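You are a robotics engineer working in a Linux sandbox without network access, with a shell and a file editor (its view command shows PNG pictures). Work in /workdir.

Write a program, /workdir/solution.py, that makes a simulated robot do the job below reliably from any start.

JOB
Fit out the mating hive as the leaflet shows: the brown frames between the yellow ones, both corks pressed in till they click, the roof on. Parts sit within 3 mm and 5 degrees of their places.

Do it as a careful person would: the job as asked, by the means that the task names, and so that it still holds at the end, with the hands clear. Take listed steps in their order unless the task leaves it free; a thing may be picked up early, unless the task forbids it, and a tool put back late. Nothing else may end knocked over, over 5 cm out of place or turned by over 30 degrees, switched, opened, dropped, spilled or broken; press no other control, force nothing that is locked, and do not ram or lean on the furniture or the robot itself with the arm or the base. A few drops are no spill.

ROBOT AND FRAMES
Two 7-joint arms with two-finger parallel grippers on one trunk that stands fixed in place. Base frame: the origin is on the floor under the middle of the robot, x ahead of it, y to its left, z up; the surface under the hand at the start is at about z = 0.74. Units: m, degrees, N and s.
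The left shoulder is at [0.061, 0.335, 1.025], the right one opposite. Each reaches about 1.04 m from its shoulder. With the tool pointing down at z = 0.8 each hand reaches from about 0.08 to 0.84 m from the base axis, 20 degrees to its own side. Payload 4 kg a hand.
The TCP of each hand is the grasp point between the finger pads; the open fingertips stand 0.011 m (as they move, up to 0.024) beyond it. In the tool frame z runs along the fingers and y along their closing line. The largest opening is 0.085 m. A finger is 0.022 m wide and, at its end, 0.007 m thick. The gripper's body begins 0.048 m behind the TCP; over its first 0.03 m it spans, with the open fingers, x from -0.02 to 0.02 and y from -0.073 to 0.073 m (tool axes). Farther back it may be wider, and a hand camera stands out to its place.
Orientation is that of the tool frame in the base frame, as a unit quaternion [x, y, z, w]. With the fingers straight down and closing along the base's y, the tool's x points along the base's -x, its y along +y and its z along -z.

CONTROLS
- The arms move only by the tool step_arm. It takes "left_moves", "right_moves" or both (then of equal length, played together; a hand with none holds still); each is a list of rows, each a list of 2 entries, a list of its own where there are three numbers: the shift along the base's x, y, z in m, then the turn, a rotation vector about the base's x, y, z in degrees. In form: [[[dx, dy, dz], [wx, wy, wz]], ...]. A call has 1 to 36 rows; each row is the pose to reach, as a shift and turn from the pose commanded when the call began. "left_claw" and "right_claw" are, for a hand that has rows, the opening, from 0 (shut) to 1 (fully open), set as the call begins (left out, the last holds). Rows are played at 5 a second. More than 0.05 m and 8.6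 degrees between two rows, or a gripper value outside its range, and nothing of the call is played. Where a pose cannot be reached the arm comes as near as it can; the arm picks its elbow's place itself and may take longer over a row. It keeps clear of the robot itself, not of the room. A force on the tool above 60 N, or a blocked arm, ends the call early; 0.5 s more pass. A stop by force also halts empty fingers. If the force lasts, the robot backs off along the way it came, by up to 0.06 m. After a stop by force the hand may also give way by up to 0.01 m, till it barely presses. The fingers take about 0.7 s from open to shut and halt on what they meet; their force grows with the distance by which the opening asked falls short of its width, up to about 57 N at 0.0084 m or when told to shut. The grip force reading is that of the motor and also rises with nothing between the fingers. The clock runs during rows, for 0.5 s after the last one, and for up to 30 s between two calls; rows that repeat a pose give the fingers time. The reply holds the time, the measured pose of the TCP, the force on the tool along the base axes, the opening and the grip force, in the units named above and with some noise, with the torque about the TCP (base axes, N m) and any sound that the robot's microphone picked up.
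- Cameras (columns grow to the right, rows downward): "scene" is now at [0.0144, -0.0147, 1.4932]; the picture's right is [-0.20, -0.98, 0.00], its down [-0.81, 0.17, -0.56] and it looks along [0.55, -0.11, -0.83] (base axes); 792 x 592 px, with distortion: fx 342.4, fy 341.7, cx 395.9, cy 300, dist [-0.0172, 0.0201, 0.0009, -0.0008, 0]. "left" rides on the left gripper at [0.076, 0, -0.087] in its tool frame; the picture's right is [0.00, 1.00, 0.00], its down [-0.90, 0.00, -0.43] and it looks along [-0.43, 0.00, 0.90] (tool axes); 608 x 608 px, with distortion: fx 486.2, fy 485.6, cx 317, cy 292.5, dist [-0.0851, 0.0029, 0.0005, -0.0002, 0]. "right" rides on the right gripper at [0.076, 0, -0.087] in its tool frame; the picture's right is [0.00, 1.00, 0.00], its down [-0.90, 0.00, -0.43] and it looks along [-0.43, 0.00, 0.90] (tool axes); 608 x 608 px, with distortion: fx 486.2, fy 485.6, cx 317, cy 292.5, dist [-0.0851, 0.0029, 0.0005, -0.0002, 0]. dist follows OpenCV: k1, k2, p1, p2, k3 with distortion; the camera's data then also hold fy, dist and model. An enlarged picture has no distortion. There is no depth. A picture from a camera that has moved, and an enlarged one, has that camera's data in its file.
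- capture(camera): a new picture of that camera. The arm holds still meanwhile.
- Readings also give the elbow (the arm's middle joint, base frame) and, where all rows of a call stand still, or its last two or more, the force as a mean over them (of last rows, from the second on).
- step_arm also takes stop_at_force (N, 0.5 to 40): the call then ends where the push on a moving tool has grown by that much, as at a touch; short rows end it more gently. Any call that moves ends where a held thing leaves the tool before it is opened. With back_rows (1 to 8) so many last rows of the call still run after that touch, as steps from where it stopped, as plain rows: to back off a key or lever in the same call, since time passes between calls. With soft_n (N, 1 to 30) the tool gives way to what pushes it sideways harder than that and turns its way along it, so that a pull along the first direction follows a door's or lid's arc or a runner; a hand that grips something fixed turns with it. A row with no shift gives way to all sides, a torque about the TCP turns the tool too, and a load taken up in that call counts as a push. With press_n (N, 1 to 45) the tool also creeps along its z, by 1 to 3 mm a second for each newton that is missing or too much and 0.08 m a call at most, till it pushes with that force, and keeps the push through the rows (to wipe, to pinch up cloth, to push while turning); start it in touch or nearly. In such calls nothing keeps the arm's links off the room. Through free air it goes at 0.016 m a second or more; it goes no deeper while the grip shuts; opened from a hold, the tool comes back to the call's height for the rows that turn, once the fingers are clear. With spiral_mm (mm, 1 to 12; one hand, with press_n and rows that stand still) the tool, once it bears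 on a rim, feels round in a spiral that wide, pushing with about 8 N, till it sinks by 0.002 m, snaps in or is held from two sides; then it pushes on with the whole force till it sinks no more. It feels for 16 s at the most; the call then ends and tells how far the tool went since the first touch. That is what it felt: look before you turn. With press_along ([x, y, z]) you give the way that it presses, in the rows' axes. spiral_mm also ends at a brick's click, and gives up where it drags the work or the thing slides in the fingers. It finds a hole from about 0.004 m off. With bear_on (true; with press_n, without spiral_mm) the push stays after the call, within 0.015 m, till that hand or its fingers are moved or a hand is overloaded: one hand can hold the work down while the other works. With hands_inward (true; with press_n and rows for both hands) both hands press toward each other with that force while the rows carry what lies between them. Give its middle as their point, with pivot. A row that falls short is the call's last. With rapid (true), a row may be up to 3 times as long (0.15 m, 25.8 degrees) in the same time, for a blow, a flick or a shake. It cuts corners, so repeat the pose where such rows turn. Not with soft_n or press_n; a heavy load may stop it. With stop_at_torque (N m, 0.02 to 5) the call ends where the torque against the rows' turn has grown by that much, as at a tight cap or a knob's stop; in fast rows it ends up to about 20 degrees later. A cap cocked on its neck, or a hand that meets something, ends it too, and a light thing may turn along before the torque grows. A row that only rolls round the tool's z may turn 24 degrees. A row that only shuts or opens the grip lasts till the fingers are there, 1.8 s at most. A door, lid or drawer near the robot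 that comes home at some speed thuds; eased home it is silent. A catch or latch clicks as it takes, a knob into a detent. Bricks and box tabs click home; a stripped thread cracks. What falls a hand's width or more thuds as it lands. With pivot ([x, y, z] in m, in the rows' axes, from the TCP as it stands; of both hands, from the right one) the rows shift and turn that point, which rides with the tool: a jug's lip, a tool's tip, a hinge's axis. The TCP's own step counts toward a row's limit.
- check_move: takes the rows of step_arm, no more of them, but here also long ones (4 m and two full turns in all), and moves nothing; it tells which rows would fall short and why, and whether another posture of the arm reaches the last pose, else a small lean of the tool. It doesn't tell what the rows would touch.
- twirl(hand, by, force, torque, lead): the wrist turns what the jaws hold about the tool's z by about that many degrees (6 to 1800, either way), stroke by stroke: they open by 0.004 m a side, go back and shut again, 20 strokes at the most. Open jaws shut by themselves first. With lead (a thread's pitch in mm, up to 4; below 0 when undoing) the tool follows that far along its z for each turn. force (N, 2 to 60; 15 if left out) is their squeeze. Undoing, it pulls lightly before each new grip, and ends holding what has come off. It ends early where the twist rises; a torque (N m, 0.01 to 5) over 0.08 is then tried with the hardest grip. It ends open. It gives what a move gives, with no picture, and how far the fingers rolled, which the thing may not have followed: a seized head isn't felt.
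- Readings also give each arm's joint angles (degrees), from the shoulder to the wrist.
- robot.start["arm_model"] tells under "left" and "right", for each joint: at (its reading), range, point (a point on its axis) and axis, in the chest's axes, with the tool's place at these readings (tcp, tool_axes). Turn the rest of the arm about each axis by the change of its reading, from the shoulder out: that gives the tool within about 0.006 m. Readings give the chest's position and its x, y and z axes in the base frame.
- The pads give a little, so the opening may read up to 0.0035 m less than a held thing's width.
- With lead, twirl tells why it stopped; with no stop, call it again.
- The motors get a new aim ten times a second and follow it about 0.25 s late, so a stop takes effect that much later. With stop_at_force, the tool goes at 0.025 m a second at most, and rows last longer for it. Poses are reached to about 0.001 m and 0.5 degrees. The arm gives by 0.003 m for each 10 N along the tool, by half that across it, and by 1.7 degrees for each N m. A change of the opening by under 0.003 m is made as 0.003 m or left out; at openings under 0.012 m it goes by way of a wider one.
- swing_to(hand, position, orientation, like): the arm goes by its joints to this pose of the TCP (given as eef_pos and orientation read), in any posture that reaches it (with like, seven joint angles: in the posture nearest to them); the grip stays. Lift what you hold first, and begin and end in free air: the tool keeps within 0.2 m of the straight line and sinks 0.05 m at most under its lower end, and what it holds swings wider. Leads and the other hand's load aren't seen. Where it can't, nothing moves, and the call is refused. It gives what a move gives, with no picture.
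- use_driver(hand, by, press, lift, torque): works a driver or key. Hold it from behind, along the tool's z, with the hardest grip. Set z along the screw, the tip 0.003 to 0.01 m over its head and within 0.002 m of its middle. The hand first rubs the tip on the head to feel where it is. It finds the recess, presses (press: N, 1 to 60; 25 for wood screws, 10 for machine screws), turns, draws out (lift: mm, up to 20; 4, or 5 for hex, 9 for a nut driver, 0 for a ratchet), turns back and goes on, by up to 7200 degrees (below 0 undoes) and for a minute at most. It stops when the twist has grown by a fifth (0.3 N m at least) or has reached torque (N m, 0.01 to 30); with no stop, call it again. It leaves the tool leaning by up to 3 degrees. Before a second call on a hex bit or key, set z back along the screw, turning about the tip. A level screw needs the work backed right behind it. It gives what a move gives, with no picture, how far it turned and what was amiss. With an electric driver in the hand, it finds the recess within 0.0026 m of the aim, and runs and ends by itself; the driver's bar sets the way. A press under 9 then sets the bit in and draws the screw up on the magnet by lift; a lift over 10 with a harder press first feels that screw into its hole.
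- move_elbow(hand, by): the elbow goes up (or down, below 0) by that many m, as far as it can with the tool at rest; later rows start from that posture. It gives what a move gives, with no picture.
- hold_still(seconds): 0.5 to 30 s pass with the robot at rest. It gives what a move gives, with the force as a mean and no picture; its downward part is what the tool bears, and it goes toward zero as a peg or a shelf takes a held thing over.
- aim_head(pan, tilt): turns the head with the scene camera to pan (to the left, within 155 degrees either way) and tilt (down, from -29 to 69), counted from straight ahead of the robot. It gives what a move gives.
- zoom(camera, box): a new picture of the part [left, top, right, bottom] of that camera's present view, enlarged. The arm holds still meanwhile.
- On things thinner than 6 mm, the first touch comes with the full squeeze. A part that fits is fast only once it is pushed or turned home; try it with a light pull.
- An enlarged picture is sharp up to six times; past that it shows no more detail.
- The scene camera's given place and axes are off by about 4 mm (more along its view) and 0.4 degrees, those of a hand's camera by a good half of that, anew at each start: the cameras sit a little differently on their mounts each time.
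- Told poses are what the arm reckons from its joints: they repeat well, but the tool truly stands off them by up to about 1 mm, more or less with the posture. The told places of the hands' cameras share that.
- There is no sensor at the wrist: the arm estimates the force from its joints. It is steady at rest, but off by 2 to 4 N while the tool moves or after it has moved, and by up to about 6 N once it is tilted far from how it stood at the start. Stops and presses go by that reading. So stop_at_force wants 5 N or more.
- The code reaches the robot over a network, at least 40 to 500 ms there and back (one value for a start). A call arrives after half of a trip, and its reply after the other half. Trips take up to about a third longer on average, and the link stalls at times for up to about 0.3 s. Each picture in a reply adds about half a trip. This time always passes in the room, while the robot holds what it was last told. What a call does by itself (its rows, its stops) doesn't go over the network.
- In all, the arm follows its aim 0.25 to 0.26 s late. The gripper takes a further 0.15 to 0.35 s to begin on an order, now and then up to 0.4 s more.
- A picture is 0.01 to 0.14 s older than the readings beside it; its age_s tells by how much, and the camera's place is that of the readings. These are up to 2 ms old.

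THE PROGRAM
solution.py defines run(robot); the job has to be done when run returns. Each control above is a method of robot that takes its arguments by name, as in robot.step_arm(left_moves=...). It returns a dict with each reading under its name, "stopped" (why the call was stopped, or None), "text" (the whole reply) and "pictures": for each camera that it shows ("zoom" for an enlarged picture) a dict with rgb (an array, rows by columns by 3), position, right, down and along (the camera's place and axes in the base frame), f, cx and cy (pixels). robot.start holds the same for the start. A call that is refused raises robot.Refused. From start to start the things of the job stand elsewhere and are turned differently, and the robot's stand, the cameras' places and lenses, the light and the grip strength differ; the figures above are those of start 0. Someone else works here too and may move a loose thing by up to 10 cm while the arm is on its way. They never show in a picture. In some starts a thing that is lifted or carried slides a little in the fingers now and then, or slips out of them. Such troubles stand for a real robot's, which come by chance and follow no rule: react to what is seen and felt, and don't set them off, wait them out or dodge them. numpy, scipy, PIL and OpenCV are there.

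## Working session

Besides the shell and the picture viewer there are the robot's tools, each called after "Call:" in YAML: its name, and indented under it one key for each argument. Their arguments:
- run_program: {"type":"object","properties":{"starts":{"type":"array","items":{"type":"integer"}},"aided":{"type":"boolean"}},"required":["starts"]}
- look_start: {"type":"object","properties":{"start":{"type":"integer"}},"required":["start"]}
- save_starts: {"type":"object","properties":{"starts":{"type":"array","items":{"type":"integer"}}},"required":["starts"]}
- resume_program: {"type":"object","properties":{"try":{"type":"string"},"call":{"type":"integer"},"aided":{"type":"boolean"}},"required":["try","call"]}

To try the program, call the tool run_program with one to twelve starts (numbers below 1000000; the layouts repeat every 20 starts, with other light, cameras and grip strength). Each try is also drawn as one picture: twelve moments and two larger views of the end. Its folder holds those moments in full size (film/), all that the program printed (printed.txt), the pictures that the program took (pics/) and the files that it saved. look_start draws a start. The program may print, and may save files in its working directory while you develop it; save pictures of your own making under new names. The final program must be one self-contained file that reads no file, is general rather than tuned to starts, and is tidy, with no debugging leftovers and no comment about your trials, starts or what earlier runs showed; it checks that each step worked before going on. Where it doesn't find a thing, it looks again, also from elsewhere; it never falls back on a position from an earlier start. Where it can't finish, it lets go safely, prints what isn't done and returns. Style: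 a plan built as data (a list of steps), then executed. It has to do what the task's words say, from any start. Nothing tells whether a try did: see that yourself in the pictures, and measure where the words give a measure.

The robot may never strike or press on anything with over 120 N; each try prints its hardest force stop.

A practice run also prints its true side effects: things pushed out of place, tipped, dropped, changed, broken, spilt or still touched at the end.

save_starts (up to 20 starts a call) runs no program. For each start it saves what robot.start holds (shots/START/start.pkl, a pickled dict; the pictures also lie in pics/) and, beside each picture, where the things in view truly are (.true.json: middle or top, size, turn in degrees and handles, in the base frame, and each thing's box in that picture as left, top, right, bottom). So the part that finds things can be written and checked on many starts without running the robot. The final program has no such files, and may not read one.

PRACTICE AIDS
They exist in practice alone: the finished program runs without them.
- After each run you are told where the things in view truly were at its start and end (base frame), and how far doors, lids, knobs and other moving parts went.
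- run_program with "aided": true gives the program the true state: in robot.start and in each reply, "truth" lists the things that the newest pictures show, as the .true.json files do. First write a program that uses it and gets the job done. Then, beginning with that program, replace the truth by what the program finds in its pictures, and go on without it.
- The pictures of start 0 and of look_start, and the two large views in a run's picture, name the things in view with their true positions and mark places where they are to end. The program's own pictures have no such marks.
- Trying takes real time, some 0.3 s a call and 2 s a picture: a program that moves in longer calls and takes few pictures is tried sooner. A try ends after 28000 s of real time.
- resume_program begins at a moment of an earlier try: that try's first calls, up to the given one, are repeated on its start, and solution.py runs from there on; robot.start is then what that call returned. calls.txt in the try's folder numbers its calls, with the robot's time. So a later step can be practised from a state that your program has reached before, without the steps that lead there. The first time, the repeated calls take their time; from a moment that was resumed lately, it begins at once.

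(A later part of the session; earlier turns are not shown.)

View /workdir/runs/029_start307/film.png

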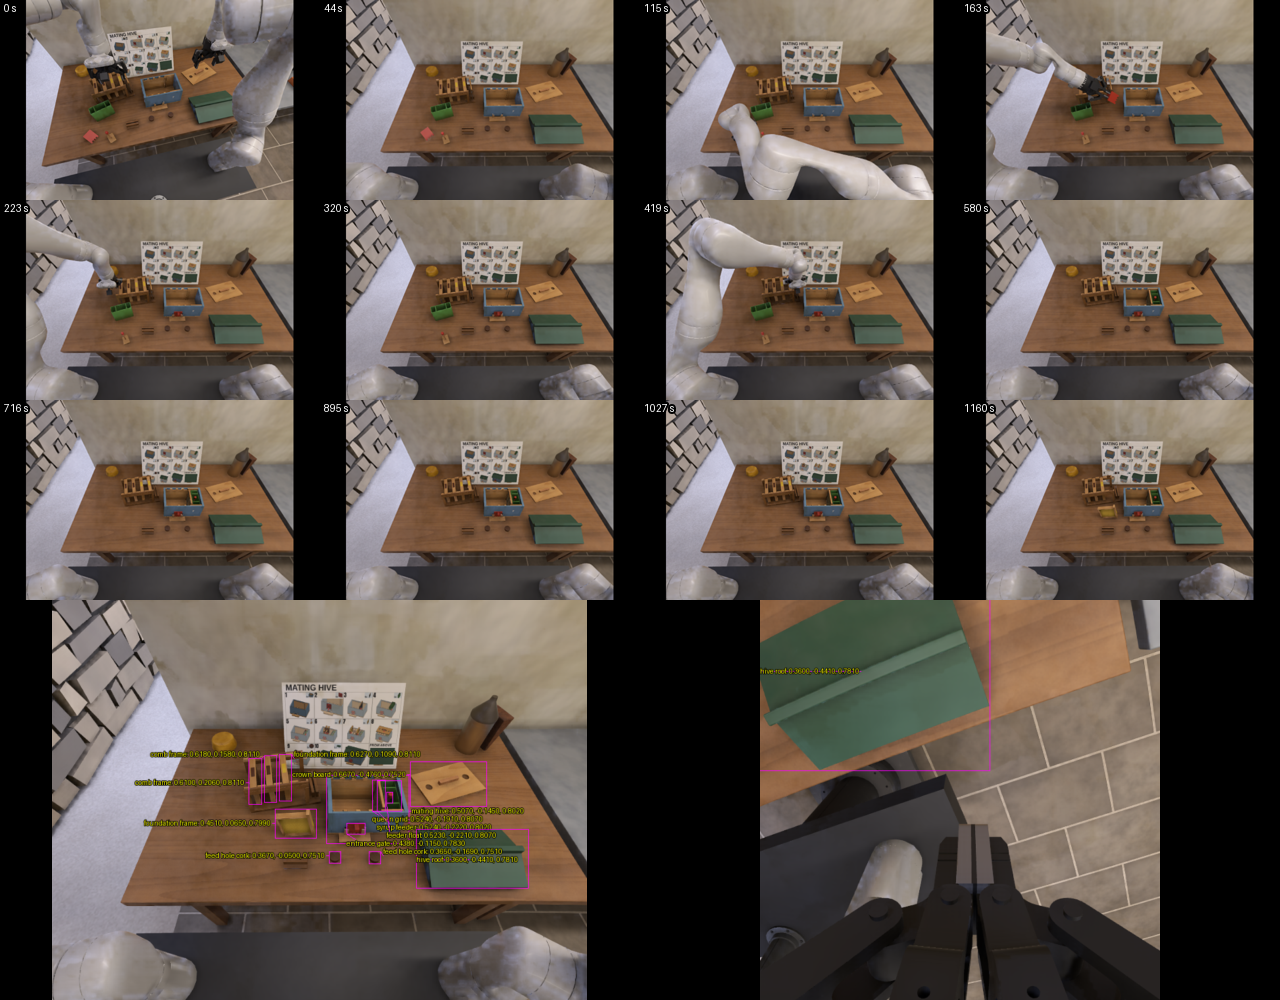

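```bash
cd /workdir && grep -n "search" runs/029_start307/log.txt | head -30 | cut -c1-180; echo; grep -h "on_table frame holder" runs/029_start*/log.txt | awk '{print $1,$5,$6,$7,$8,$9,$10}' | grep -E "search(1|2)[0-9] " | head -30; cat src/20_models.py
```

```text
4:   search0 on_table leaflet 0.46 (794,-78,873) yaw -90 up(0.00,-0.00,1.00) 0.7s
5:   search1 on_table hive 0.55 (500,-139,796) yaw -89 up(-0.00,-0.00,1.00) e(-6.2,5.0,-6.3)/-0.4 2.3s
32:   search18 on_table roof 0.68 (359,-440,781) yaw 90 up(-0.00,0.00,1.00) e(-1.1,0.5,0.5)/0.1 1.2s
33:   search19 on_table frame holder 0.41 (614,184,802) yaw 99 up(0.00,0.00,1.00) 3.2s
34:   search20 on_table crown board 0.70 (666,-475,752) yaw 108 up(0.00,0.00,1.00) e(-1.2,0.6,-0.2)/0.4 1.1s
35:   search21 on_table feeder 0.60 (462,223,790) yaw 18 up(0.00,0.00,1.00) e(0.3,1.3,-0.1)/0.4 3.0s
36:   search22 on_table float 0.62 (302,190,791) yaw -67 up(-0.00,-0.00,1.00) e(0.0,1.7,-0.0)/-0.1 2.7s
37:   search23 on_table entrance gate 0.88 (337,303,746) yaw 134 up(-0.00,0.92,0.39) e(0.5,1.3,0.6)/0.1 3.4s
38:   search24 on_table gate rest 0.67 (360,66,753) yaw 90 up(-0.00,-0.00,1.00) 2.1s
39:   search25 on_table first cork 0.69 (365,-168,751) yaw 0 up(-0.00,0.00,1.00) e(-0.4,0.9,-0.0) 1.5s
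40:   search26 on_table second cork 0.68 (367,-49,751) yaw 0 up(-0.00,0.00,1.00) e(-0.1,0.6,-0.0) 1.5s
110:   search41 on_table frame holder 0.14 (695,210,802) yaw -2 up(-0.00,-0.00,1.00) e(75.8,56.9,0.0)/77.8 1.2s
114:   search44 on_table frame holder 0.20 (606,274,802) yaw -82 up(0.00,-0.00,1.00) e(-13.2,121.2,0.2)/-1.6 2.3s
129:   search47 on_table frame holder 0.37 (622,204,802) yaw -80 up(-0.00,-0.00,1.00) e(2.8,51.4,-0.0)/-0.5 1.1s
133:   search50 on_table frame holder 0.18 (606,255,802) yaw -89 up(-0.00,-0.00,1.00) e(-13.0,101.9,0.1)/-8.6 1.6s
148:   search53 on_table frame holder 0.16 (692,208,802) yaw 7 up(0.00,-0.00,1.00) e(73.5,55.3,0.1)/87.0 1.2s
152:   search56 on_table frame holder 0.13 (636,281,802) yaw 100 up(-0.00,-0.00,1.00) e(17.5,127.7,0.3)/0.5 2.2s
167:   search59 on_table frame holder 0.32 (602,221,802) yaw -80 up(-0.00,-0.00,1.00) e(-17.0,67.8,-0.1)/-0.5 1.1s
171:   search62 on_table frame holder 0.22 (601,285,802) yaw 93 up(-0.00,0.00,1.00) e(-17.8,132.5,0.1)/-6.5 1.5s
196:   search67 on_table frame holder 0.67 (625,119,802) yaw -80 up(-0.00,0.00,1.00) e(0.3,-0.3,-0.3)/-0.1 1.2s
206:   search71 on_table frame holder 0.13 (723,125,802) yaw -84 up(-0.00,0.00,1.00) e(97.9,5.6,0.1)/-4.1 1.1s
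210:   search74 on_table frame holder 0.17 (711,77,802) yaw -173 up(0.00,-0.00,1.00) e(85.7,-42.3,0.1)/87.2 1.7s
240:   search85 on_table feeder 0.55 (462,223,790) yaw 18 up(0.00,0.00,1.00) e(-0.3,0.6,-0.3)/0.2 0.6s
311:   search113 on_table first brown frame 0.37 (645,63,791) yaw -82 up(0.00,0.00,-1.00) e(26.5,-98.4,-19.9)/-1.9 2.2s
312:   search113 on_table first brown frame 0.33 (641,64,791) yaw 100 up(0.00,0.00,-1.00) e(22.7,-97.4,-19.9)/-0.1 1.9s
313:   search113 at first brown frame 0.33 (644,64,805) yaw -80 up(-0.01,-0.01,-1.00) e(26.1,-97.1,-6.1)/0.2 0.1s
314:   search113 anyhow first brown frame 0.32 (640,63,818) yaw -82 up(0.01,-0.94,0.35) e(22.4,-98.1,7.1)/-2.0 24.4s
315:   search113 anyhow first brown frame 0.35 (645,64,826) yaw -81 up(0.00,-0.00,-1.00) e(27.1,-97.3,14.5)/-0.9 21.2s
317:   search114 on_table first brown frame 0.16 (630,63,791) yaw -80 up(0.00,0.00,1.00) e(12.3,-98.1,-19.8)/0.2 2.8s
318:   search114 at first brown frame 0.28 (634,63,809) yaw -80 up(-0.00,-0.10,-1.00) e(16.3,-98.2,-2.2)/0.2 0.2s

search19 0.68 (558,221,803) yaw -82 up(-0.00,-0.00,1.00) 3.4s
search19 0.66 (563,260,802) yaw -86 up(-0.00,-0.00,1.00) 3.4s
search19 0.60 (687,364,802) yaw -96 up(-0.00,-0.00,1.00) 2.2s
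search19 0.65 (593,241,802) yaw -87 up(-0.00,-0.00,1.00) 3.3s
search19 0.65 (626,290,802) yaw -105 up(0.00,0.00,1.00) 3.1s
search19 0.62 (584,363,802) yaw -90 up(-0.00,-0.00,1.00) 2.5s
search19 0.66 (607,201,802) yaw -117 up(-0.00,-0.00,1.00) 3.4s
search19 0.41 (614,184,802) yaw 99 up(0.00,0.00,1.00) 3.2s
search19 0.69 (569,167,802) yaw -85 up(-0.00,-0.00,1.00) 3.5s
search19 0.69 (515,222,803) yaw -86 up(-0.00,-0.00,1.00) 3.2s


# ---------------------------------------------------------------------------------------------
# The things (sizes in mm; origin at the middle of the underside, z up as the thing is fitted)
# ---------------------------------------------------------------------------------------------

# Each paint's tint when dull and when vivid, and how far a picture may stray from that.
PAINT_TABLE = {
    "any": ((0.0, 0.0), (0.1, 0.1), 99.0),
    "metal": ((0.0, 0.0), (0.1, 0.1), 99.0),
    "wood": ((0.18, -0.22), (0.5, -0.78), 0.17),
    "blue": ((0.05, -0.15), (-0.25, 0.22), 0.15),
    "green": ((-0.22, -0.5), (-0.45, -0.95), 0.18),
    "moss": ((-0.04, -0.15), (-0.3, -0.36), 0.12),
    "red": ((0.65, -0.1), (1.3, -0.45), 0.22),
    "yellow": ((0.2, -0.95), (0.4, -1.45), 0.18),
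    "brown": ((0.2, -0.12), (0.6, -0.55), 0.18),
    "paper": ((0.02, -0.02), (0.15, -0.2), 0.12),
}
TABLE_TINT = np.array([0.35, -0.42])
PAINTS = list(PAINT_TABLE)
PAINT_TINTS = np.array([row[:2] for row in PAINT_TABLE.values()])
PAINT_SPREAD = np.array([row[2] for row in PAINT_TABLE.values()])

BOTH = (-1, 1)
HIVE_NOTCHES = (-84, -48, -12, 24)
HOLDER_NOTCHES = (-90, -40, 10, 60)
GRID_IN_HOLDER = shift(103 * MM, 0, 12 * MM) @ turn("y", -1.3)


def castellation(notches, first, last):
    """The teeth between the notches in which frames hang, along both long sides."""
    starts, ends = [first] + [x + 11 for x in notches], [x - 11 for x in notches] + [last]
    return [prism("y", (k * 60, k * 66), [(a, 112), (b, 112), (b, 120), (b - 2 * (b != last), 124),
                                          (a + 2 * (a != first), 124), (a, 120)], "wood")
            for k in BOTH for a, b in zip(starts, ends)]


def hive_shape():
    """The entrance is in the wall toward -y, the feeder's end is toward +x."""
    solids = [box((-114.5, 114.5), (-72, 72), (0, 12), "wood", 0.3), box((-80, 20), (-104, -72), (0, 12), "wood", 1.0),
              box((-49, -11), (-72.2, -72), (12, 21.7), "any")]
    for k in BOTH:
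        post = [(-30 + k * x, z) for x, z in ((25.8, 12), (33, 12), (33, 47.6), (27.8, 47.6), (25.8, 43.5))]
        solids += [box((k * 102.6, k * 114.5), (-72, 72), (12, 124), "blue", 0.5),
                   box((-102.6, 102.6), (k * 66, k * 72), (12, 124), "blue", 0.5),
                   box((-102.6, 102.6), (k * 60, k * 66), (12, 112), "wood"),
                   box((-30 + k * 20, -30 + k * 33), (-79.8, -77.7), (12, 43.5), "metal", 0.3),
                   prism("y", (-77.7, -72), post, "metal")]
        solids += [box((47 + j * 2.7, 47 + j * 7.7), (k * 55, k * 60), (12, 112), "wood") for j in BOTH]
    return Shape(solids + castellation(HIVE_NOTCHES, -102.6, 102.6))


def holder_shape():
    solids = [box((-120, 120), (-72, 72), (0, 12), "wood", 1.0)]
    for k in BOTH:
        solids += [box((-120, 80), (k * 66, k * 72), (112, 124), "wood", 0.5),
                   box((-120, 80), (k * 60, k * 72), (96, 112), "wood", 0.5),
                   box((-120, -106), (k * 60, k * 72), (12, 96), "wood", 0.5),
                   box((66, 80), (k * 60, k * 72), (12, 96), "wood", 0.5),
                   box((103 + k * 3, 103 + k * 12), (-44, 44), (12, 40), "wood", 0.7)]
    return Shape(solids + castellation(HOLDER_NOTCHES, -120, 80))


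def frame_shape(paint, comb):
    return Shape([box((-10, 10), (-65, 65), (92, 102), "wood", 0.7), box((-6, 6), (-20, 20), (102, 102.2), paint),
                  box((-9, 9), (-53, 53), (0, 6), "wood", 0.5), box((-comb, comb), (-47, 47), (6, 92), paint)]
                 + [box((-9, 9), (k * 47, k * 53), (6, 92), "wood", 0.5) for k in BOTH])


def grid_shape():
    return Shape([box((-4, 4), (-53, 53), (98, 110), "wood", 0.7), box((-2, 2), (-50.5, 50.5), (0, 6), "metal", 0.3)]
                 + [box((-2, 2), (k * 50.5, k * 59), (0, 98), "metal", 0.3) for k in BOTH])


def gate_shape():
    """The back, which slides on the hive's wall, is at y = 0."""
    return Shape([box((-25, 25), (-4, 0), (8, 62), "red"), box((-7, 7), (-22, -4), (44, 61.8), "red", 1.5)]
                 + [box((k * a, k * b), (-4, 0), (0, 8), "red") for k in BOTH for a, b in ((4, 8), (16, 25))])


def feeder_shape():
    solids = [box((-19.4, 19.4), (-55.5, 55.5), (0, 3), "green")]
    for k in BOTH:
        solids += [prism("z", (0, 100), [(k * 19.4, -58), (k * 19.4, 58), (k * 22, 55), (k * 22, -55)], "green", 0.5),
                   box((-19.4, 19.4), (k * 55.5, k * 58), (0, 100), "green", 0.5),
                   box((-19.4, 19.4), (k * 28.2, k * 32.1), (3, 100), "green", 0.3)]
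    return Shape(solids)


def float_shape():
    return Shape([box((-17, 17), (-26, 26), (0, 11), "wood", 1.0), barrel([(3, 11), (3, 87)], "any", sides=16),
                  barrel([(7, 87), (7, 102)], "red", rounded=1.0, sides=16)])


def board_shape():
    return Shape([box((-114.5, 114.5), (-72, 72), (0, 8), "wood"), box((-40, 40), (-7, 7), (8, 24), "wood", 1.5)]
                 + [barrel([(12.6, 8), (12.6, 8.1)], "any", at=(k * 79, 0)) for k in BOTH])


def cork_shape():
    return Shape([barrel([(16.5, 8), (16.5, 22)], "brown", rounded=1.0),
                  barrel([(9.7, 0), (12.4, 3.4), (12.4, 8)], "wood")])


def roof_shape():
    solids = [box((-132.5, 132.5), (-8, 8), (62, 83), "moss", 1.5)]
    for k in BOTH:
        solids += [box((k * 116.5, k * 124.5), (-82, 82), (0, 28), "blue", 0.5),
                   box((-116.5, 116.5), (k * 74, k * 82), (0, 28), "blue", 0.5),
                   prism("x", (k * 116.5, k * 124.5), [(-82, 28), (82, 28), (0, 62)], "blue"),
                   prism("x", (-132.5, 132.5), [(0, 68.4), (0, 63), (k * 91.5, 27), (k * 92, 32.3)], "moss", 0.3)]
    return Shape(solids)


def rest_shape():
    return Shape([box((-35, 35), (-25, 25), (0, 8), "wood", 1.0)]
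                 + [box((-35, 35), (k * 2.8, k * 14), (8, 26), "wood", 0.7) for k in BOTH])


def leaflet_shape():
    return Shape([prism("x", (-210, 210), [(-96, 2), (-93, 0), (41, 263), (38, 265)], "paper")])


def fingertip(gap):
    """How far the fingertips stand beyond the TCP at an opening."""
    return np.sqrt((57.5 * MM) ** 2 - (gap / 2 - 5.5 * MM) ** 2) - 33.5 * MM


@lru_cache(maxsize=None)
def gripper_shapes(gap_mm):
    """The fingers and the rest of a hand, in the tool's frame."""
    tip, half = fingertip(gap_mm * MM) / MM, gap_mm / 2
    fingers = []
    body = [box((-19, 19), (-39, 39), (-105, -62), "any"), box((-19, 19), (-22, 22), (-62, -47), "any"),
            barrel([(39, -102), (39, -150), (47, -330)], "any", sides=10), box((-54, -30), (-19, 19), (-121, -84), "any"),
            prism("y", (-14, 14), [(61, -97), (88, -85), (98, -107), (72, -120)], "any"),
            box((30, 70), (-8, 8), (-127, -104), "any"), box((30, 80), (-46, 46), (-172, -142), "any")]
    for k in BOTH:
        pad = [(half, tip), (half + 7, tip), (half + 9, tip - 10), (half + 11, tip - 38), (half, tip - 38)]
        links = [(half, tip - 38), (half + 12, tip - 38), (half + 33, tip - 46), (62 + gap_mm / 6, -72 - gap_mm / 6),
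                 (56 + gap_mm / 6, -82 - gap_mm / 6), (10, -88), (5, -78)]
        fingers += [prism("x", (-11, 11), [(k * y, z) for y, z in pad], "any"),
                    prism("x", (-14, 14), [(k * y, z) for y, z in links], "any")]
    return Shape(fingers, grain=4.0), Shape(body)


def gripper(tool, gap_mm):
    return [(shape, tool) for shape in gripper_shapes(round(gap_mm))]


@lru_cache(maxsize=None)
def link_shape(length):
    return Shape([barrel([(52, -50), (52, length / MM + 50)], "any", sides=8)])


@dataclass(frozen=True)
class Hold:
    """A way to pinch a thing: where, across what (mm), and from which side the fingers come.

    The fingertips reach `bite` beyond the point and stand `play` wider before and after.  The hand may
    swing about the closing line by each of `tilts` (the first is best), and about the upright by `spins`.
    It may also come askew by `swivels`, and the thing then turns most of the way as the fingers shut.
    For a narrow ledge they bear down and go only `squeeze` short of the width; with no squeeze they just bear down.
    """
    point: tuple
    across: tuple
    width: float
    bite: float
    play: float
    tilts: tuple
    spins: tuple = (0,)
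    swivels: tuple = (0,)
    toward: tuple = (0, 0, -1)
    cost: float = 0.0
    tilt_cost: float = 1.0
    squeeze: float = np.inf

    def grasps(self):
        for spin, flip, tilt in itertools.product(self.spins, BOTH, self.tilts):
            y, z = flip * apply(turn("z", spin), self.across), unit(self.toward)
            pinch = pose(np.array(self.point) * MM, np.column_stack([np.cross(y, z), y, z])) @ turn("y", tilt)
            tool = pinch @ shift(z=self.bite * MM - fingertip(self.width * MM))
            yield Grasp(self, pinch, tool, self.cost + self.tilt_cost * ((tilt - self.tilts[0]) / 35) ** 2)


@dataclass(eq=False)
class Grasp:
    """One way to take a hold: the pose of the pinch and of the tool in the thing's frame."""
    hold: Hold
    pinch: np.ndarray
    tool: np.ndarray
    cost: float

    def askew(self, degrees):
        """A turn of the hand about the pinch, in the thing's frame."""
        point = self.pinch[:3, 3]
        return pose(point, Rotation.from_rotvec(np.radians(degrees) * unit(self.hold.toward)).as_matrix()) @ pose(-point)

    def clears(self, shape):
        """Whether the open hand can come in along its fingers without touching the thing."""
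        hands = [gripper(self.tool @ shift(z=-back * MM), self.hold.width + self.hold.play) for back in (0, 12, 25)]
        return all(clearance([body], [(shape, np.eye(4))]) > room * MM for hand in hands for body, room in zip(hand, (1, 4)))


@dataclass(eq=False)
class Kind:
    """A sort of thing: its shape, the turn after which it looks the same, and how it is held.

    The spare holds serve when it has fallen over or lies in a tight spot, and by the drags it can be drawn over
    the table.  `down` is the side on which it is laid out.
    """
    shape: Shape
    symmetry: int
    holds: tuple = ()
    spare_holds: tuple = ()
    drags: tuple = ()
    stands: bool = True
    down: tuple = (0, 0, -1)
    headings: tuple = None

    @cached_property
    def turns(self):
        return [turn("z", angle) for angle in range(0, 360, self.symmetry or 20)]

    @cached_property
    def grasps(self):
        return [grasp for hold in self.holds for grasp in hold.grasps() if grasp.clears(self.shape)]

    @cached_property
    def all_grasps(self):
        return self.grasps + [grasp for hold in self.spare_holds for grasp in hold.grasps() if grasp.clears(self.shape)]

    def resting_on(self, sides):
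        """The poses with each of the sides down, without those that look the same."""
        kept = []
        for side in sides:
            if all(apply(alike, side) @ other < np.cos(np.radians(11)) for alike in self.turns for other in kept):
                kept.append(side)
        return [lying(self.shape, side) for side in kept]

    @cached_property
    def lies(self):
        """The ways in which it can rest on the table, the usual one first."""
        return self.resting_on([unit(self.down), *self.shape.steady_sides])

    @cached_property
    def attitudes(self):
        """All ways in which it can lean, some 15 degrees apart."""
        heights, angles = np.linspace(-1, 1, 600), np.arange(600) * np.pi * (3 - np.sqrt(5))
        radii = np.sqrt(1 - heights ** 2)
        return self.resting_on([*self.shape.steady_sides, *np.c_[radii * np.cos(angles), radii * np.sin(angles), heights]])


def tilts(best, most, step=10):
    return (best,) + tuple(t for t in range(-most, most + 1, step) if t != best)


def across(axis, width, bite, *points, play=12, step=15, spins=(0,), cost=1.0):
    """Holds across one of a thing's axes, to be taken from whichever side leaves the hand room."""
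    return tuple(Hold(point, tuple(np.eye(3)["xyz".index(axis)]), width, bite, play, tuple(range(0, 360, step)), spins,
                      toward=(-1, 0, 0) if axis == "z" else (0, 0, -1), cost=1.0 + cost, tilt_cost=0.0) for point in points)


def drags(point, toward, width, *lines):
    """Holds in which the fingertips, set apart along one of the lines, bear on a face."""
    return tuple(Hold(point, line, width, -2 - 11 * np.sin(np.radians(tilt)), 0, (tilt, -tilt), toward=toward,
                      cost=tilt / 15, tilt_cost=0.0, squeeze=0) for line in lines for tilt in (0, 15, 30))


FRAME_DRAGS = drags((10, 0, 51), (-1, 0, 0), 84, (0, 0, 1))
FRAME_HOLDS = (Hold((0, 0, 97), (1, 0, 0), 20, 6, 10, tilts(0, 40)),
               Hold((0, 0, 99), (1, 0, 0), 20, 4, 10, tilts(0, 40), cost=0.5))
FRAME_SPARES = (across("x", 20, 6, (0, 0, 97), (0, 52, 97)) + across("x", 20, 4, (0, 0, 99), play=5, cost=2.0)
                + across("x", 18, 7, (0, 48, 50), (0, 45, 8), (0, 0, 4))
                + across("z", 10, 6, (0, 65.5, 97), cost=1.5) + across("z", 10, 4, (0, 68.5, 97), cost=2.5)
                + across("y", 6, -3, (0, 50, 50), step=90) + across("z", 6, -3, (0, 0, 3), step=90))

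HIVE = Kind(hive_shape(), 360,
            tuple(Hold((x, k * 66, 118), (0, 1, 0), 12, bite, 12, tilts(0, 20), cost=cost)
                  for k in BOTH for x, bite, cost in ((0, 16, 0.0), (-30, 16, 0.2), (80, 4, 2.0)))
            + tuple(Hold((k * 108.5, 0, 118), (1, 0, 0), 12, bite, 12, tilts(0, 20), cost=cost)
                    for k in BOTH for bite, cost in ((16, 0.5), (4, 2.0))))
HOLDER = Kind(holder_shape(), 360, tuple(Hold((x, k * 66, 112), (0, 1, 0), 12, 10, 12, tilts(0, 20), cost=abs(x) / 80)
                                         for k in BOTH for x in (-65, -15, 35)))
BROWN_FRAME = Kind(frame_shape("brown", 8.5), 180, FRAME_HOLDS, FRAME_SPARES, FRAME_DRAGS, stands=False)
YELLOW_FRAME = Kind(frame_shape("yellow", 1.4), 180, FRAME_HOLDS, FRAME_SPARES, FRAME_DRAGS, stands=False)
GRID = Kind(grid_shape(), 180, (Hold((0, 0, 104), (1, 0, 0), 8, 10, 14, tilts(-10, 50)),),
            across("x", 8, 6, (0, 0, 104), (0, 42, 104)) + across("x", 4, 8, (0, 54, 50), (0, 50, 8), (0, 0, 4))
            + tuple(Hold((0, y, 104), (-0.242, 0, 0.9703), 12, 0, 9, (0,), toward=(-0.9703, 0, -0.242), cost=5.0, squeeze=2.7)
                    for y in (35, -35)),
            drags((2, 0, 55), (-1, 0, 0), 50, (0, 0, 1), (0, 1, 0)), stands=False)
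GATE = Kind(gate_shape(), 360,
            (Hold((0, -18, 53), (1, 0, 0), 14, 6, 12, tilts(-10, 50)),)
            + tuple(Hold((0, -2, z), (1, 0, 0), 50, bite, play, tilts(0, 40, 8), swivels=(0, 12, -12, 24, -24),
                         toward=(0, -0.92, -0.39), cost=cost)
                    for z, bite, play, cost in ((44, 7, 14, 0.0), (30, 6, 10, 0.5), (53, 5, 10, 0.6))),
            across("x", 14, 5, (0, -15, 53), (0, -18, 53)) + across("x", 50, 5, (0, -2, 14), (0, -2, 33), (0, -2, 53), cost=1.5)
            + across("y", 4, 8, (0, -2, 14), (17, -2, 28), (-17, -2, 28)) + across("z", 18, 5, (0, -16, 53), cost=1.5),
            stands=False, down=(0, -0.922, -0.388))
FEEDER = Kind(feeder_shape(), 180, (Hold((0, 30.1, 92), (0, 1, 0), 4, 8, 10, tilts(0, 16, 8)),),
              across("y", 4, 3, (0, 30.1, 93), (0, 56.7, 93), step=10)
              + across("y", 4, 1, *[(-9, y, 94) for y in (30.1, -30.1, 56.7, -56.7)], step=10, cost=1.5)
              + across("x", 44, 8, (0, 0, 88), (0, 0, 12), (0, 42, 50), (0, 42, 86), (0, 42, 14)),
              drags((22, 0, 50), (-1, 0, 0), 54, (0, 0, 1), (0, 1, 0)))
FLOAT = Kind(float_shape(), 180, (Hold((0, 0, 94.5), (1, 0, 0), 14, 7, 14, tilts(-10, 40), tuple(range(0, 180, 30))),),
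             across("x", 14, 3.5, (0, 0, 94.5), spins=(0, 45, 90, 135)) + across("x", 6, 4, (0, 0, 50), spins=(0, 90), cost=1.5)
             + across("x", 34, 5, (0, 15, 5.5)) + across("y", 52, 5, (7, 0, 5.5)))
BOARD = Kind(board_shape(), 180, (Hold((0, 0, 19), (0, 1, 0), 14, 4, 16, tilts(0, 40)),),
             across("y", 14, 2, (0, 0, 19), (30, 0, 19)) + across("z", 8, 10, (0, 60, 4), (102, 40, 4), (102, -40, 4), cost=2.0))
CORK = Kind(cork_shape(), 0, (Hold((0, 0, 16), (1, 0, 0), 33, 3.5, 14, tilts(0, 20)),),
            across("x", 33, 4, (0, 0, 15), spins=(0, 90)) + across("z", 22, 6, (0, 0, 11), step=90, cost=1.5),
            drags((0, 0, 22), (0, 0, -1), 0, (1, 0, 0)) + drags((0, 0, 0), (0, 0, 1), 0, (1, 0, 0))
            + drags((16.5, 0, 15), (-1, 0, 0), 8, (0, 1, 0)) + drags((16.5, 0, 15), (-1, 0, 0), 0, (0, 0, 1)))
ROOF = Kind(roof_shape(), 180, (Hold((0, 0, 76), (0, 1, 0), 16, 5, 16, tilts(0, 30)),),
            across("y", 16, 3, (0, 0, 76), (50, 0, 76)) + across("y", 8, 6, (0, 78, 6), cost=2.0)
            + across("x", 8, 6, (120.5, 0, 6), cost=3.0))
REST = Kind(rest_shape(), 180)
LEAFLET = Kind(leaflet_shape(), 360, headings=(-125, -55))
```

```bash
cd /workdir && cat src/30_vision.py src/35_search.py | head -420
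```

```text
# ---------------------------------------------------------------------------------------------
# Pictures and the edges that a model should show in them
# ---------------------------------------------------------------------------------------------

class View:
    """One picture with the place of its camera."""

    def __init__(self, camera, picture, mount):
        self.camera = camera
        self.mount = mount
        axes = np.column_stack([picture[k] for k in ("right", "down", "along")])
        self.told = pose(picture["position"], Rotation.from_matrix(axes).as_matrix())
        self.nudge = np.eye(4)
        self.focal = np.array([picture["f"], picture.get("fy", picture["f"])], float)
        self.centre = np.array([picture["cx"], picture["cy"]], float)
        self.dist = np.array(picture.get("dist", np.zeros(5)), float)
        self.rgb = cv2.GaussianBlur(np.asarray(picture["rgb"], np.float32), (0, 0), 0.7)
        self.size = np.array(self.rgb.shape[1::-1])
        self.blockers = []

    @property
    def pose(self):
        return self.told @ self.mount.error @ self.nudge

    def pixels(self, local):
        """Pixels of points that are given in the camera's frame."""
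        depth = np.maximum(local[..., 2], 1e-3)
        x, y = np.clip(local[..., 0] / depth, -1.6, 1.6), np.clip(local[..., 1] / depth, -1.6, 1.6)
        k1, k2, p1, p2, k3 = self.dist
        r2 = x * x + y * y
        radial = 1 + r2 * (k1 + r2 * (k2 + r2 * k3))
        u = x * radial + 2 * p1 * x * y + p2 * (r2 + 2 * x * x)
        v = y * radial + p1 * (r2 + 2 * y * y) + 2 * p2 * x * y
        return np.stack([u, v], -1) * self.focal + self.centre

    def project(self, points):
        return self.pixels(apply(inverse(self.pose), points))

    def inside(self, pixels, margin=0):
        return np.all((pixels >= margin) & (pixels <= self.size - 1 - margin), axis=-1)

    def colours(self, pixels):
        return cv2.remap(self.rgb, pixels.astype(np.float32), None, cv2.INTER_LINEAR, borderMode=cv2.BORDER_REPLICATE)

    def tint(self, rgb):
        return tint(rgb) - self.mount.cast


@dataclass
class Mount:
    """What has been learnt about one camera: how it truly sits, and its colour cast."""
    error: np.ndarray = field(default_factory=lambda: np.eye(4))
    cast: np.ndarray = field(default_factory=lambda: np.zeros(2))


def tint(rgb):
    """Colour without brightness: the logarithms of red and of blue over green."""
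    log = np.log(rgb + 6.0)
    return np.stack([log[..., 0] - log[..., 1], log[..., 2] - log[..., 1]], -1)


def likeness(tints, paint):
    """How well tints suit a paint (given by its number), from 0 to 1."""
    dull, vivid = PAINT_TINTS[paint, 0], PAINT_TINTS[paint, 1]
    span = vivid - dull
    share = np.clip(((tints - dull) * span).sum(-1) / (span * span).sum(-1), 0, 1)
    miss = tints - dull - share[..., None] * span
    return np.exp(-0.5 * (miss * miss).sum(-1) / PAINT_SPREAD[paint] ** 2)


def cast_rays(camera, rays, bodies):
    """First hits of rays (camera frame, z = 1) on (shape, pose) pairs: depth, body, paint, normal."""
    depth = np.full(len(rays), np.inf)
    body, paint, normal = np.full(len(rays), -1), np.zeros(len(rays), int), np.zeros((len(rays), 3))
    if len(rays) == 0:
        return depth, body, paint, normal
    low, high = rays[:, :2].min(0), rays[:, :2].max(0)
    for number, (shape, T) in enumerate(bodies):
        local = inverse(camera) @ T
        middle = apply(local, shape.middle)
        if middle[2] > 1.5 * shape.radius:
            half = 2.0 * shape.radius / (middle[2] - shape.radius)
            if np.any(middle[:2] / middle[2] + half < low) or np.any(middle[:2] / middle[2] - half > high):
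                continue
        for solid in shape.solids:
            corners = apply(local, solid.corners)
            if corners[:, 2].max() < 0.005:
                continue
            pick = np.arange(len(rays))
            if corners[:, 2].min() > 0.005:
                flat = corners[:, :2] / corners[:, 2:]
                (u0, v0), (u1, v1) = flat.min(0), flat.max(0)
                pick = np.flatnonzero((rays[:, 0] >= u0) & (rays[:, 0] <= u1) & (rays[:, 1] >= v0) & (rays[:, 1] <= v1))
            if len(pick) == 0:
                continue
            normals = solid.planes[:, :3] @ local[:3, :3].T
            slope = rays[pick] @ normals.T
            slope[np.abs(slope) < 1e-12] = 1e-12
            at = (normals @ local[:3, 3] - solid.planes[:, 3]) / slope
            enter = np.where(slope < 0, at, -np.inf)
            first = enter.max(1)
            hit = (first < np.where(slope > 0, at, np.inf).min(1)) & (first > 0.005) & (first < depth[pick])
            where = pick[hit]
            depth[where], body[where], paint[where] = first[hit], number, PAINTS.index(solid.paint)
            normal[where] = normals[enter[hit].argmax(1)]
    return depth, body, paint, normal


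@dataclass
class Outline:
    """Points on the edges of a shape that a camera sees, with the paints on either side."""
    points: np.ndarray
    tangents: np.ndarray
    paints: np.ndarray
    weights: np.ndarray
    edge: np.ndarray


def outline(shape, T, camera, others, spacing, gap, keep=None):
    """Visible edge points; spacing and the gap at which both sides are probed are angles (radians)."""
    eye = apply(inverse(T), camera[:3, 3])
    start, end, first, second = shape.edges.transpose(1, 0, 2)
    toward = eye - (start + end) / 2
    facing = np.stack([(toward * first).sum(1), (toward * second).sum(1)]) > 0
    sharp = (first * second).sum(1) < 0.9
    seen_length = np.linalg.norm(np.cross(end - start, unit(toward)), axis=1) / np.linalg.norm(toward, axis=1)
    count = np.minimum(np.floor(seen_length / spacing + 0.6), 120).astype(int)
    count *= (facing[0] != facing[1]) | (facing[0] & sharp)
    edge = np.repeat(np.arange(len(count)), count)
    share = (np.arange(len(edge)) - np.repeat(np.cumsum(count) - count, count) + 0.5) / count[edge]
    points = start[edge] + share[:, None] * (end - start)[edge]
    tangents = unit(end - start)[edge]
    to_camera = inverse(camera) @ T
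    local = apply(to_camera, points)
    ok = local[:, 2] > 0.02
    if keep is not None:
        ok &= keep(local)
    edge, points, tangents, local = edge[ok], points[ok], tangents[ok], local[ok]

    across = unit(np.cross(tangents, points - eye))
    reach = np.linalg.norm(local, axis=1)
    probe = across @ to_camera[:3, :3].T * (gap * reach)[:, None]
    rays = np.stack([local - probe, local + probe, local])
    rays /= rays[..., 2:]
    depth, body, paint, normal = (a.reshape(3, len(edge), *a.shape[1:])
                                  for a in cast_rays(camera, rays.reshape(-1, 3), [(shape, T)] + list(others)))
    open_to_view = depth[2] > local[:, 2] - 0.4 * MM
    depth, body, paint, normal = np.minimum(depth[:2], 99.0), body[:2], paint[:2], normal[:2]
    flush = 0.3 * MM + 1.3 * gap * reach * ~sharp[edge]
    adjoins = (body >= 0) & (np.abs(((rays[:2] * depth[..., None] - local) * normal).sum(2)) < flush)
    visible = open_to_view & np.any(adjoins & (body == 0), axis=0) & np.all(adjoins | (depth > local[:, 2]), axis=0)
    step = ~np.all(adjoins, axis=0)
    fold = (normal[0] * normal[1]).sum(1) < 0.9
    painted = paint[0] != paint[1]
    ok = visible & (step | fold | painted)
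    weights = np.where(painted, 1.0, 0.6)

    bisector = first[edge] + second[edge]
    outward = across * np.sign((across * bisector).sum(1))[:, None]
    outward = np.where(np.all(facing[:, edge], axis=0)[:, None], unit(bisector), outward)
    inset = outward - bisector / (1 + (first * second).sum(1)[edge, None])
    points = points + inset * (shape.rounded * sharp)[edge, None]
    return Outline(points[ok], tangents[ok], paint.T[ok], weights[ok], edge[ok])


class Match:
    """The outline of one thing in one view, and the picture's edges that may belong to it."""
    CHOICES = 4

    def __init__(self, thing, view, others, reach):
        self.thing, self.view = thing, view
        camera, focal = view.pose, view.focal[0]
        line = outline(thing.shape, thing.pose, camera, list(others) + view.blockers, 7 / focal, 1.5 / focal,
                       keep=lambda local: view.inside(view.pixels(local), 4))
        self.line = line
        self.count = len(line.points)
        if self.count == 0:
            return
        local = apply(inverse(camera) @ thing.pose, line.points)
        self.scale = focal / local[:, 2]
        self.start = view.pixels(local)
        along = unit(view.project(apply(thing.pose, line.points + line.tangents * 0.2 * MM)) - self.start)
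        self.normal = np.stack([along[:, 1], -along[:, 0]], 1)
        width = int(np.clip(reach * np.median(self.scale), 4, 40)) + 3
        steps = np.arange(-width, width + 1.0)
        profile = self.start[:, None] + steps[:, None] * self.normal[:, None]
        strips = [view.colours(profile + k * along[:, None]) for k in (-3, -1.5, 0, 1.5, 3)]
        colour = np.mean(strips, axis=0)
        light = colour[:, 1:-1].mean(2) + 15
        slope = np.linalg.norm(colour[:, 2:] - colour[:, :-2], axis=2)
        crosswise = np.linalg.norm(strips[3] + strips[4] - strips[0] - strips[1], axis=2)[:, 1:-1] / 4.5
        left, mid, right = slope[:, 1:-3], slope[:, 2:-2], slope[:, 3:-1]
        strength = np.maximum(mid - crosswise[:, 2:-2], 0) / light[:, 2:-2]
        quality = strength ** 2 / (strength ** 2 + 0.09 ** 2) * (1 + 0.25 * np.minimum(strength, 1)) / 1.25
        tints = view.tint(colour)
        for side, seen in ((0, tints[:, :-6]), (1, tints[:, 6:])):
            quality = quality * (0.25 + 0.75 * likeness(seen, line.paints[:, side, None]))
        quality[(mid < left) | (mid <= right)] = 0
        peak = steps[3:-3] + 0.5 * (right - left) / np.maximum(2 * mid - left - right, 1e-6)
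        best = np.argsort(-quality, axis=1)[:, :self.CHOICES]
        self.quality = np.take_along_axis(quality, best, 1)
        self.offsets = np.where(self.quality > 0, np.take_along_axis(peak, best, 1), 0.0)

    def misses(self):
        """From each point as it now projects to each of its candidate edges, in pixels."""
        now = self.view.project(apply(self.thing.pose, self.line.points))
        return self.offsets - ((now - self.start) * self.normal).sum(1)[:, None]

    def pull(self, tolerance):
        """Each point's likeliest miss (pixels) and its weight, for a tolerance in m."""
        misses = self.misses()
        spread = np.hypot(tolerance * self.scale, 0.7)
        belief = self.quality * np.exp(-0.5 * (misses / spread[:, None]) ** 2)
        best = belief.argmax(1)[:, None]
        weight = np.take_along_axis(belief, best, 1)[:, 0] * self.line.weights
        return np.take_along_axis(misses, best, 1)[:, 0], weight, spread

    def slopes(self):
        """Change of the points' pixels along their normals with a twist of the thing and of the camera."""
        to_camera = inverse(self.view.pose) @ self.thing.pose
        local = apply(to_camera, self.line.points)
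        here = self.view.pixels(local)
        grad = np.stack([((self.view.pixels(local + 1e-5 * e) - here) * self.normal).sum(1) for e in np.eye(3)], 1) / 1e-5
        own = grad @ to_camera[:3, :3]
        return np.hstack([own, np.cross(self.line.points, own)]), -np.hstack([grad, np.cross(local, grad)])


class Unknown:
    """A pose to be estimated: an attribute of some object, with what is believed about it beforehand.

    The spreads (three in mm, three in degrees) hold in the given frame, which rides with the pose.
    """

    def __init__(self, owner, attribute, spread, frame=None, expected=None):
        self.owner, self.attribute = owner, attribute
        self.expected = self.value.copy() if expected is None else expected
        carry = np.eye(6) if frame is None else adjoint(inverse(frame))
        self.root = carry / np.r_[np.array(spread[:3]) * MM, np.radians(spread[3:])][:, None]

    @property
    def value(self):
        return getattr(self.owner, self.attribute)

    def move(self, six):
        setattr(self.owner, self.attribute, self.value @ untwist(six))


def adjust(matches, unknowns, tolerance, rounds=4):
    """Move the unknown poses so that the outlines fall on the edges found (robust least squares)."""
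    column = {(id(u.owner), u.attribute): 6 * i for i, u in enumerate(unknowns)}
    size = 6 * len(unknowns)
    for _ in range(rounds):
        normal, right = np.zeros((size, size)), np.zeros(size)
        for i, u in enumerate(unknowns):
            block = slice(6 * i, 6 * i + 6)
            normal[block, block] = u.root.T @ u.root
            right[block] = -normal[block, block] @ twist(inverse(u.expected) @ u.value)
        for match in matches:
            miss, weight, spread = match.pull(tolerance)
            of_thing, of_camera = match.slopes()
            rows = np.zeros((match.count, size))
            slopes = {(id(match.view), "nudge"): of_camera, (id(match.view.mount), "error"): of_camera}
            for bearer in match.thing.stack:
                slopes[id(bearer), "offset"] = of_thing @ adjoint(inverse(match.thing.pose) @ bearer.pose)
            for key, slope in slopes.items():
                if key in column:
                    rows[:, column[key]:column[key] + 6] = slope
            weight = weight / (4 * spread ** 2)
            normal += rows.T @ (rows * weight[:, None])
            right += rows.T @ (miss * weight)
        change = np.linalg.solve(normal, right)
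        for i, u in enumerate(unknowns):
            u.move(change[6 * i:6 * i + 6])


def fit(things, views, unknowns, others=(), tolerances=(2.0, 1.0, 0.5, 0.3)):
    """Fit things to views with ever smaller tolerances (mm).  Gives the last matches."""
    for tolerance in tolerances:
        matches = [Match(thing, view, [(o.shape, o.pose) for o in list(things) + list(others) if o is not thing],
                         3 * tolerance * MM) for thing in things for view in views]
        matches = [m for m in matches if m.count]
        adjust(matches, unknowns, tolerance * MM)
    return matches


def agreement(matches, tolerance=0.5):
    """The share of the expected outline that the pictures bear out, and how many points it has."""
    total = sum(m.line.weights.sum() for m in matches)
    found = sum(m.pull(tolerance * MM)[1].sum() for m in matches)
    return found / max(total, 1e-9), sum(m.count for m in matches)


# ---------------------------------------------------------------------------------------------
# Searching the table for a shape
# ---------------------------------------------------------------------------------------------

DIRECTIONS = 8
WHOLE_TABLE = ((0.17, -0.68), (1.0, 0.7))


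@lru_cache(maxsize=None)
def stencil(shape, lie, bearing, slant):
    """What is seen of a shape from afar: level edge points with their directions, and spots of each paint."""
    T, far = np.reshape(lie, (4, 4)), 10.0
    camera = pose(apply(T, shape.middle)) @ turn("z", bearing) @ turn("y", slant) @ shift(z=far) @ turn("x", 180)
    line = outline(shape, T, camera, [], shape.radius / 25 / far, 0.7 * MM / far)
    tangents = line.tangents @ T[:3, :3].T
    edges = np.c_[apply(T, line.points), heading(tangents.T) + 90][np.abs(tangents[:, 2]) < 0.92]
    ticks = np.linspace(-1, 1, 70) * shape.radius / far
    rays = np.array([(u, v, 1.0) for u in ticks for v in ticks])
    depth, body, paint, _ = cast_rays(camera, rays, [(shape, T)])
    spots = np.c_[apply(camera, rays * np.minimum(depth, far)[:, None]), paint][body == 0]
    spots = [spots[spots[:, 3] == p] for p in np.unique(paint[body == 0]) if PAINT_SPREAD[p] < 1]

    def thinned(table, count, step):
        table = table[np.linspace(0, len(table) - 1, count).astype(int)]
        rise = (table[:, 2] / step).round() * step - table[:, 2]
        table[:, :3] += rise[:, None] * camera[:3, 2] / camera[2, 2]
        return table

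    step = max(4 * MM, (shape.radius / (32 * MM)).round() * 4 * MM / 2)
    return thinned(edges, 70, step), [thinned(patch, 13, 2 * step) for patch in spots if len(patch) > 25]


def novelty(view, known):
    """For each pixel of a view, how much an edge there counts: little where known things account for one."""
    weights = np.ones(view.rgb.shape[:2], np.float32)
    for thing in known:
        rest = [(t.shape, t.pose) for t in known if t is not thing]
        line = outline(thing.shape, thing.pose, view.pose, rest, 3 / view.focal[0], 1.5 / view.focal[0],
                       keep=lambda local: view.inside(view.pixels(local)))
        for pixel in view.project(apply(thing.pose, line.points)).round().astype(int):
            cv2.circle(weights, tuple(pixel.tolist()), 4, 0.2, -1)
    return weights


class Change:
    """What two scene pictures, one from before a thing went missing and one from after, tell of where it can be."""
    TICKS = np.linspace(-1.2, 1.2, 721)
    UNSEEN = 0.7

    def __init__(self, before, after, former, known):
        def spread(picture, how):
            return how(picture, np.ones((3, 3), np.uint8))

        self.camera = after.pose
        rays = np.stack(np.broadcast_arrays(self.TICKS[None], self.TICKS[:, None], 1.0), -1)
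        pixels = after.pixels(rays)
        seen = after.inside(pixels, 2)
        old, new = (np.log(view.colours(pixels) + 12) for view in (before, after))
        old += np.median((new - old)[seen], axis=0)
        size = np.linalg.norm(new - old, axis=2)
        noise = 3 * np.median(size[seen])
        self.changed = spread(np.clip((size - noise) / 0.06, 0, 1), cv2.dilate)

        def covered(bodies):
            mask = np.zeros(seen.shape, np.uint8)
            mask[seen] = cast_rays(self.camera, rays[seen], bodies)[1] >= 0
            return cv2.dilate(mask, np.ones((5, 5), np.uint8)) > 0

        self.depth = np.zeros(seen.shape)
        self.depth[seen] = np.minimum(cast_rays(self.camera, rays[seen], known)[0],
                                      (TABLE - self.camera[2, 3]) / np.minimum(rays[seen] @ self.camera[2, :3], -0.3))
        self.depth[covered(before.blockers + after.blockers)] = 0
        vacated = covered([former])

        beyond = np.maximum(new - spread(old, cv2.dilate), spread(old, cv2.erode) - new).max(2)
        sharpness = [np.linalg.norm(spread(log, cv2.dilate) - spread(log, cv2.erode), axis=2) for log in (new, new - old)]
        fresh = (beyond > noise + 0.03) & (np.minimum(*sharpness) > 0.2) & (self.depth > 0) & ~(vacated & covered(known))
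        self.changed[vacated] = np.maximum(self.changed[vacated], self.UNSEEN)
        marks = apply(self.camera, (rays * self.depth[..., None])[fresh])
        marks = marks[np.all((marks[:, :2] > WHOLE_TABLE[0]) & (marks[:, :2] < WHOLE_TABLE[1]), axis=1)]
        self.marks = np.random.default_rng(0).permutation(marks)[:300]
        self.weight = len(marks) / max(len(self.marks), 1)

    def allows(self, points):
        """For each point, 1 where something has changed, 0 where nothing has, and in between where that is not seen."""
        local = apply(inverse(self.camera), points)
        steps = (local[..., :2] / local[..., 2:] - self.TICKS[0]) / (self.TICKS[1] - self.TICKS[0])
        column, row = np.moveaxis(np.clip(steps.round().astype(int), 0, len(self.TICKS) - 1), -1, 0)
        return np.where(local[..., 2] > self.depth[row, column] + 6 * MM, self.UNSEEN, self.changed[row, column])

    def explained_by(self, shape, T):
        """The share of the new edges that lie within the outline of a shape."""
        eye = apply(inverse(T), self.camera[:3, 3])
        slope = (self.marks - self.camera[:3, 3]) @ (T[:3, :3] @ shape.hull[:, :3].T)
        at = (5 * MM - shape.hull[:, :3] @ eye - shape.hull[:, 3]) / np.where(slope == 0, 1e-9, slope)
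        within = np.where(slope < 0, at, 0).max(1) < np.where(slope < 0, 1.02, np.minimum(at, 1.02)).min(1)
        return (self.weight * within.sum() + 15) / (self.weight * len(within) + 15)

    def centres(self, radius):
        """The places at which there are many new edges, the most first."""
        marks = self.marks
        while self.weight * len(marks) > 15:
            rays = unit(marks - self.camera[:3, 3])
            near = np.linalg.norm(rays[:, None] - rays, axis=2) * np.linalg.norm(marks - self.camera[:3, 3], axis=1) < 1.5 * radius
            group = near[near.sum(1).argmax()]
            if self.weight * group.sum() > 15:
                yield marks[group].mean(0)
            marks = marks[~group]


class Chart:
    """Views laid out on level planes over a patch of the table: edge directions and tints, cell by cell."""

    def __init__(self, views, novelties, change, patch, shape, cell):
        self.views, self.novelties, self.change, self.shape, self.cell = views, novelties, change, shape, cell
        self.xs, self.ys = (np.arange(a - shape.radius, b + shape.radius, cell) for a, b in zip(*patch))
        self.layers = {}

    def layer(self, z):
        key = round(z / MM)
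        if key not in self.layers:
            grid = np.stack(np.broadcast_arrays(self.xs[:, None], self.ys[None], z), -1)
            shape = grid.shape[:2]
            tensor, tints = np.zeros(shape + (3,), np.float32), np.full(shape + (2,), 9, np.float32)
            best, new = np.zeros(shape), np.ones(shape, np.float32)
            for view in self.views:
```

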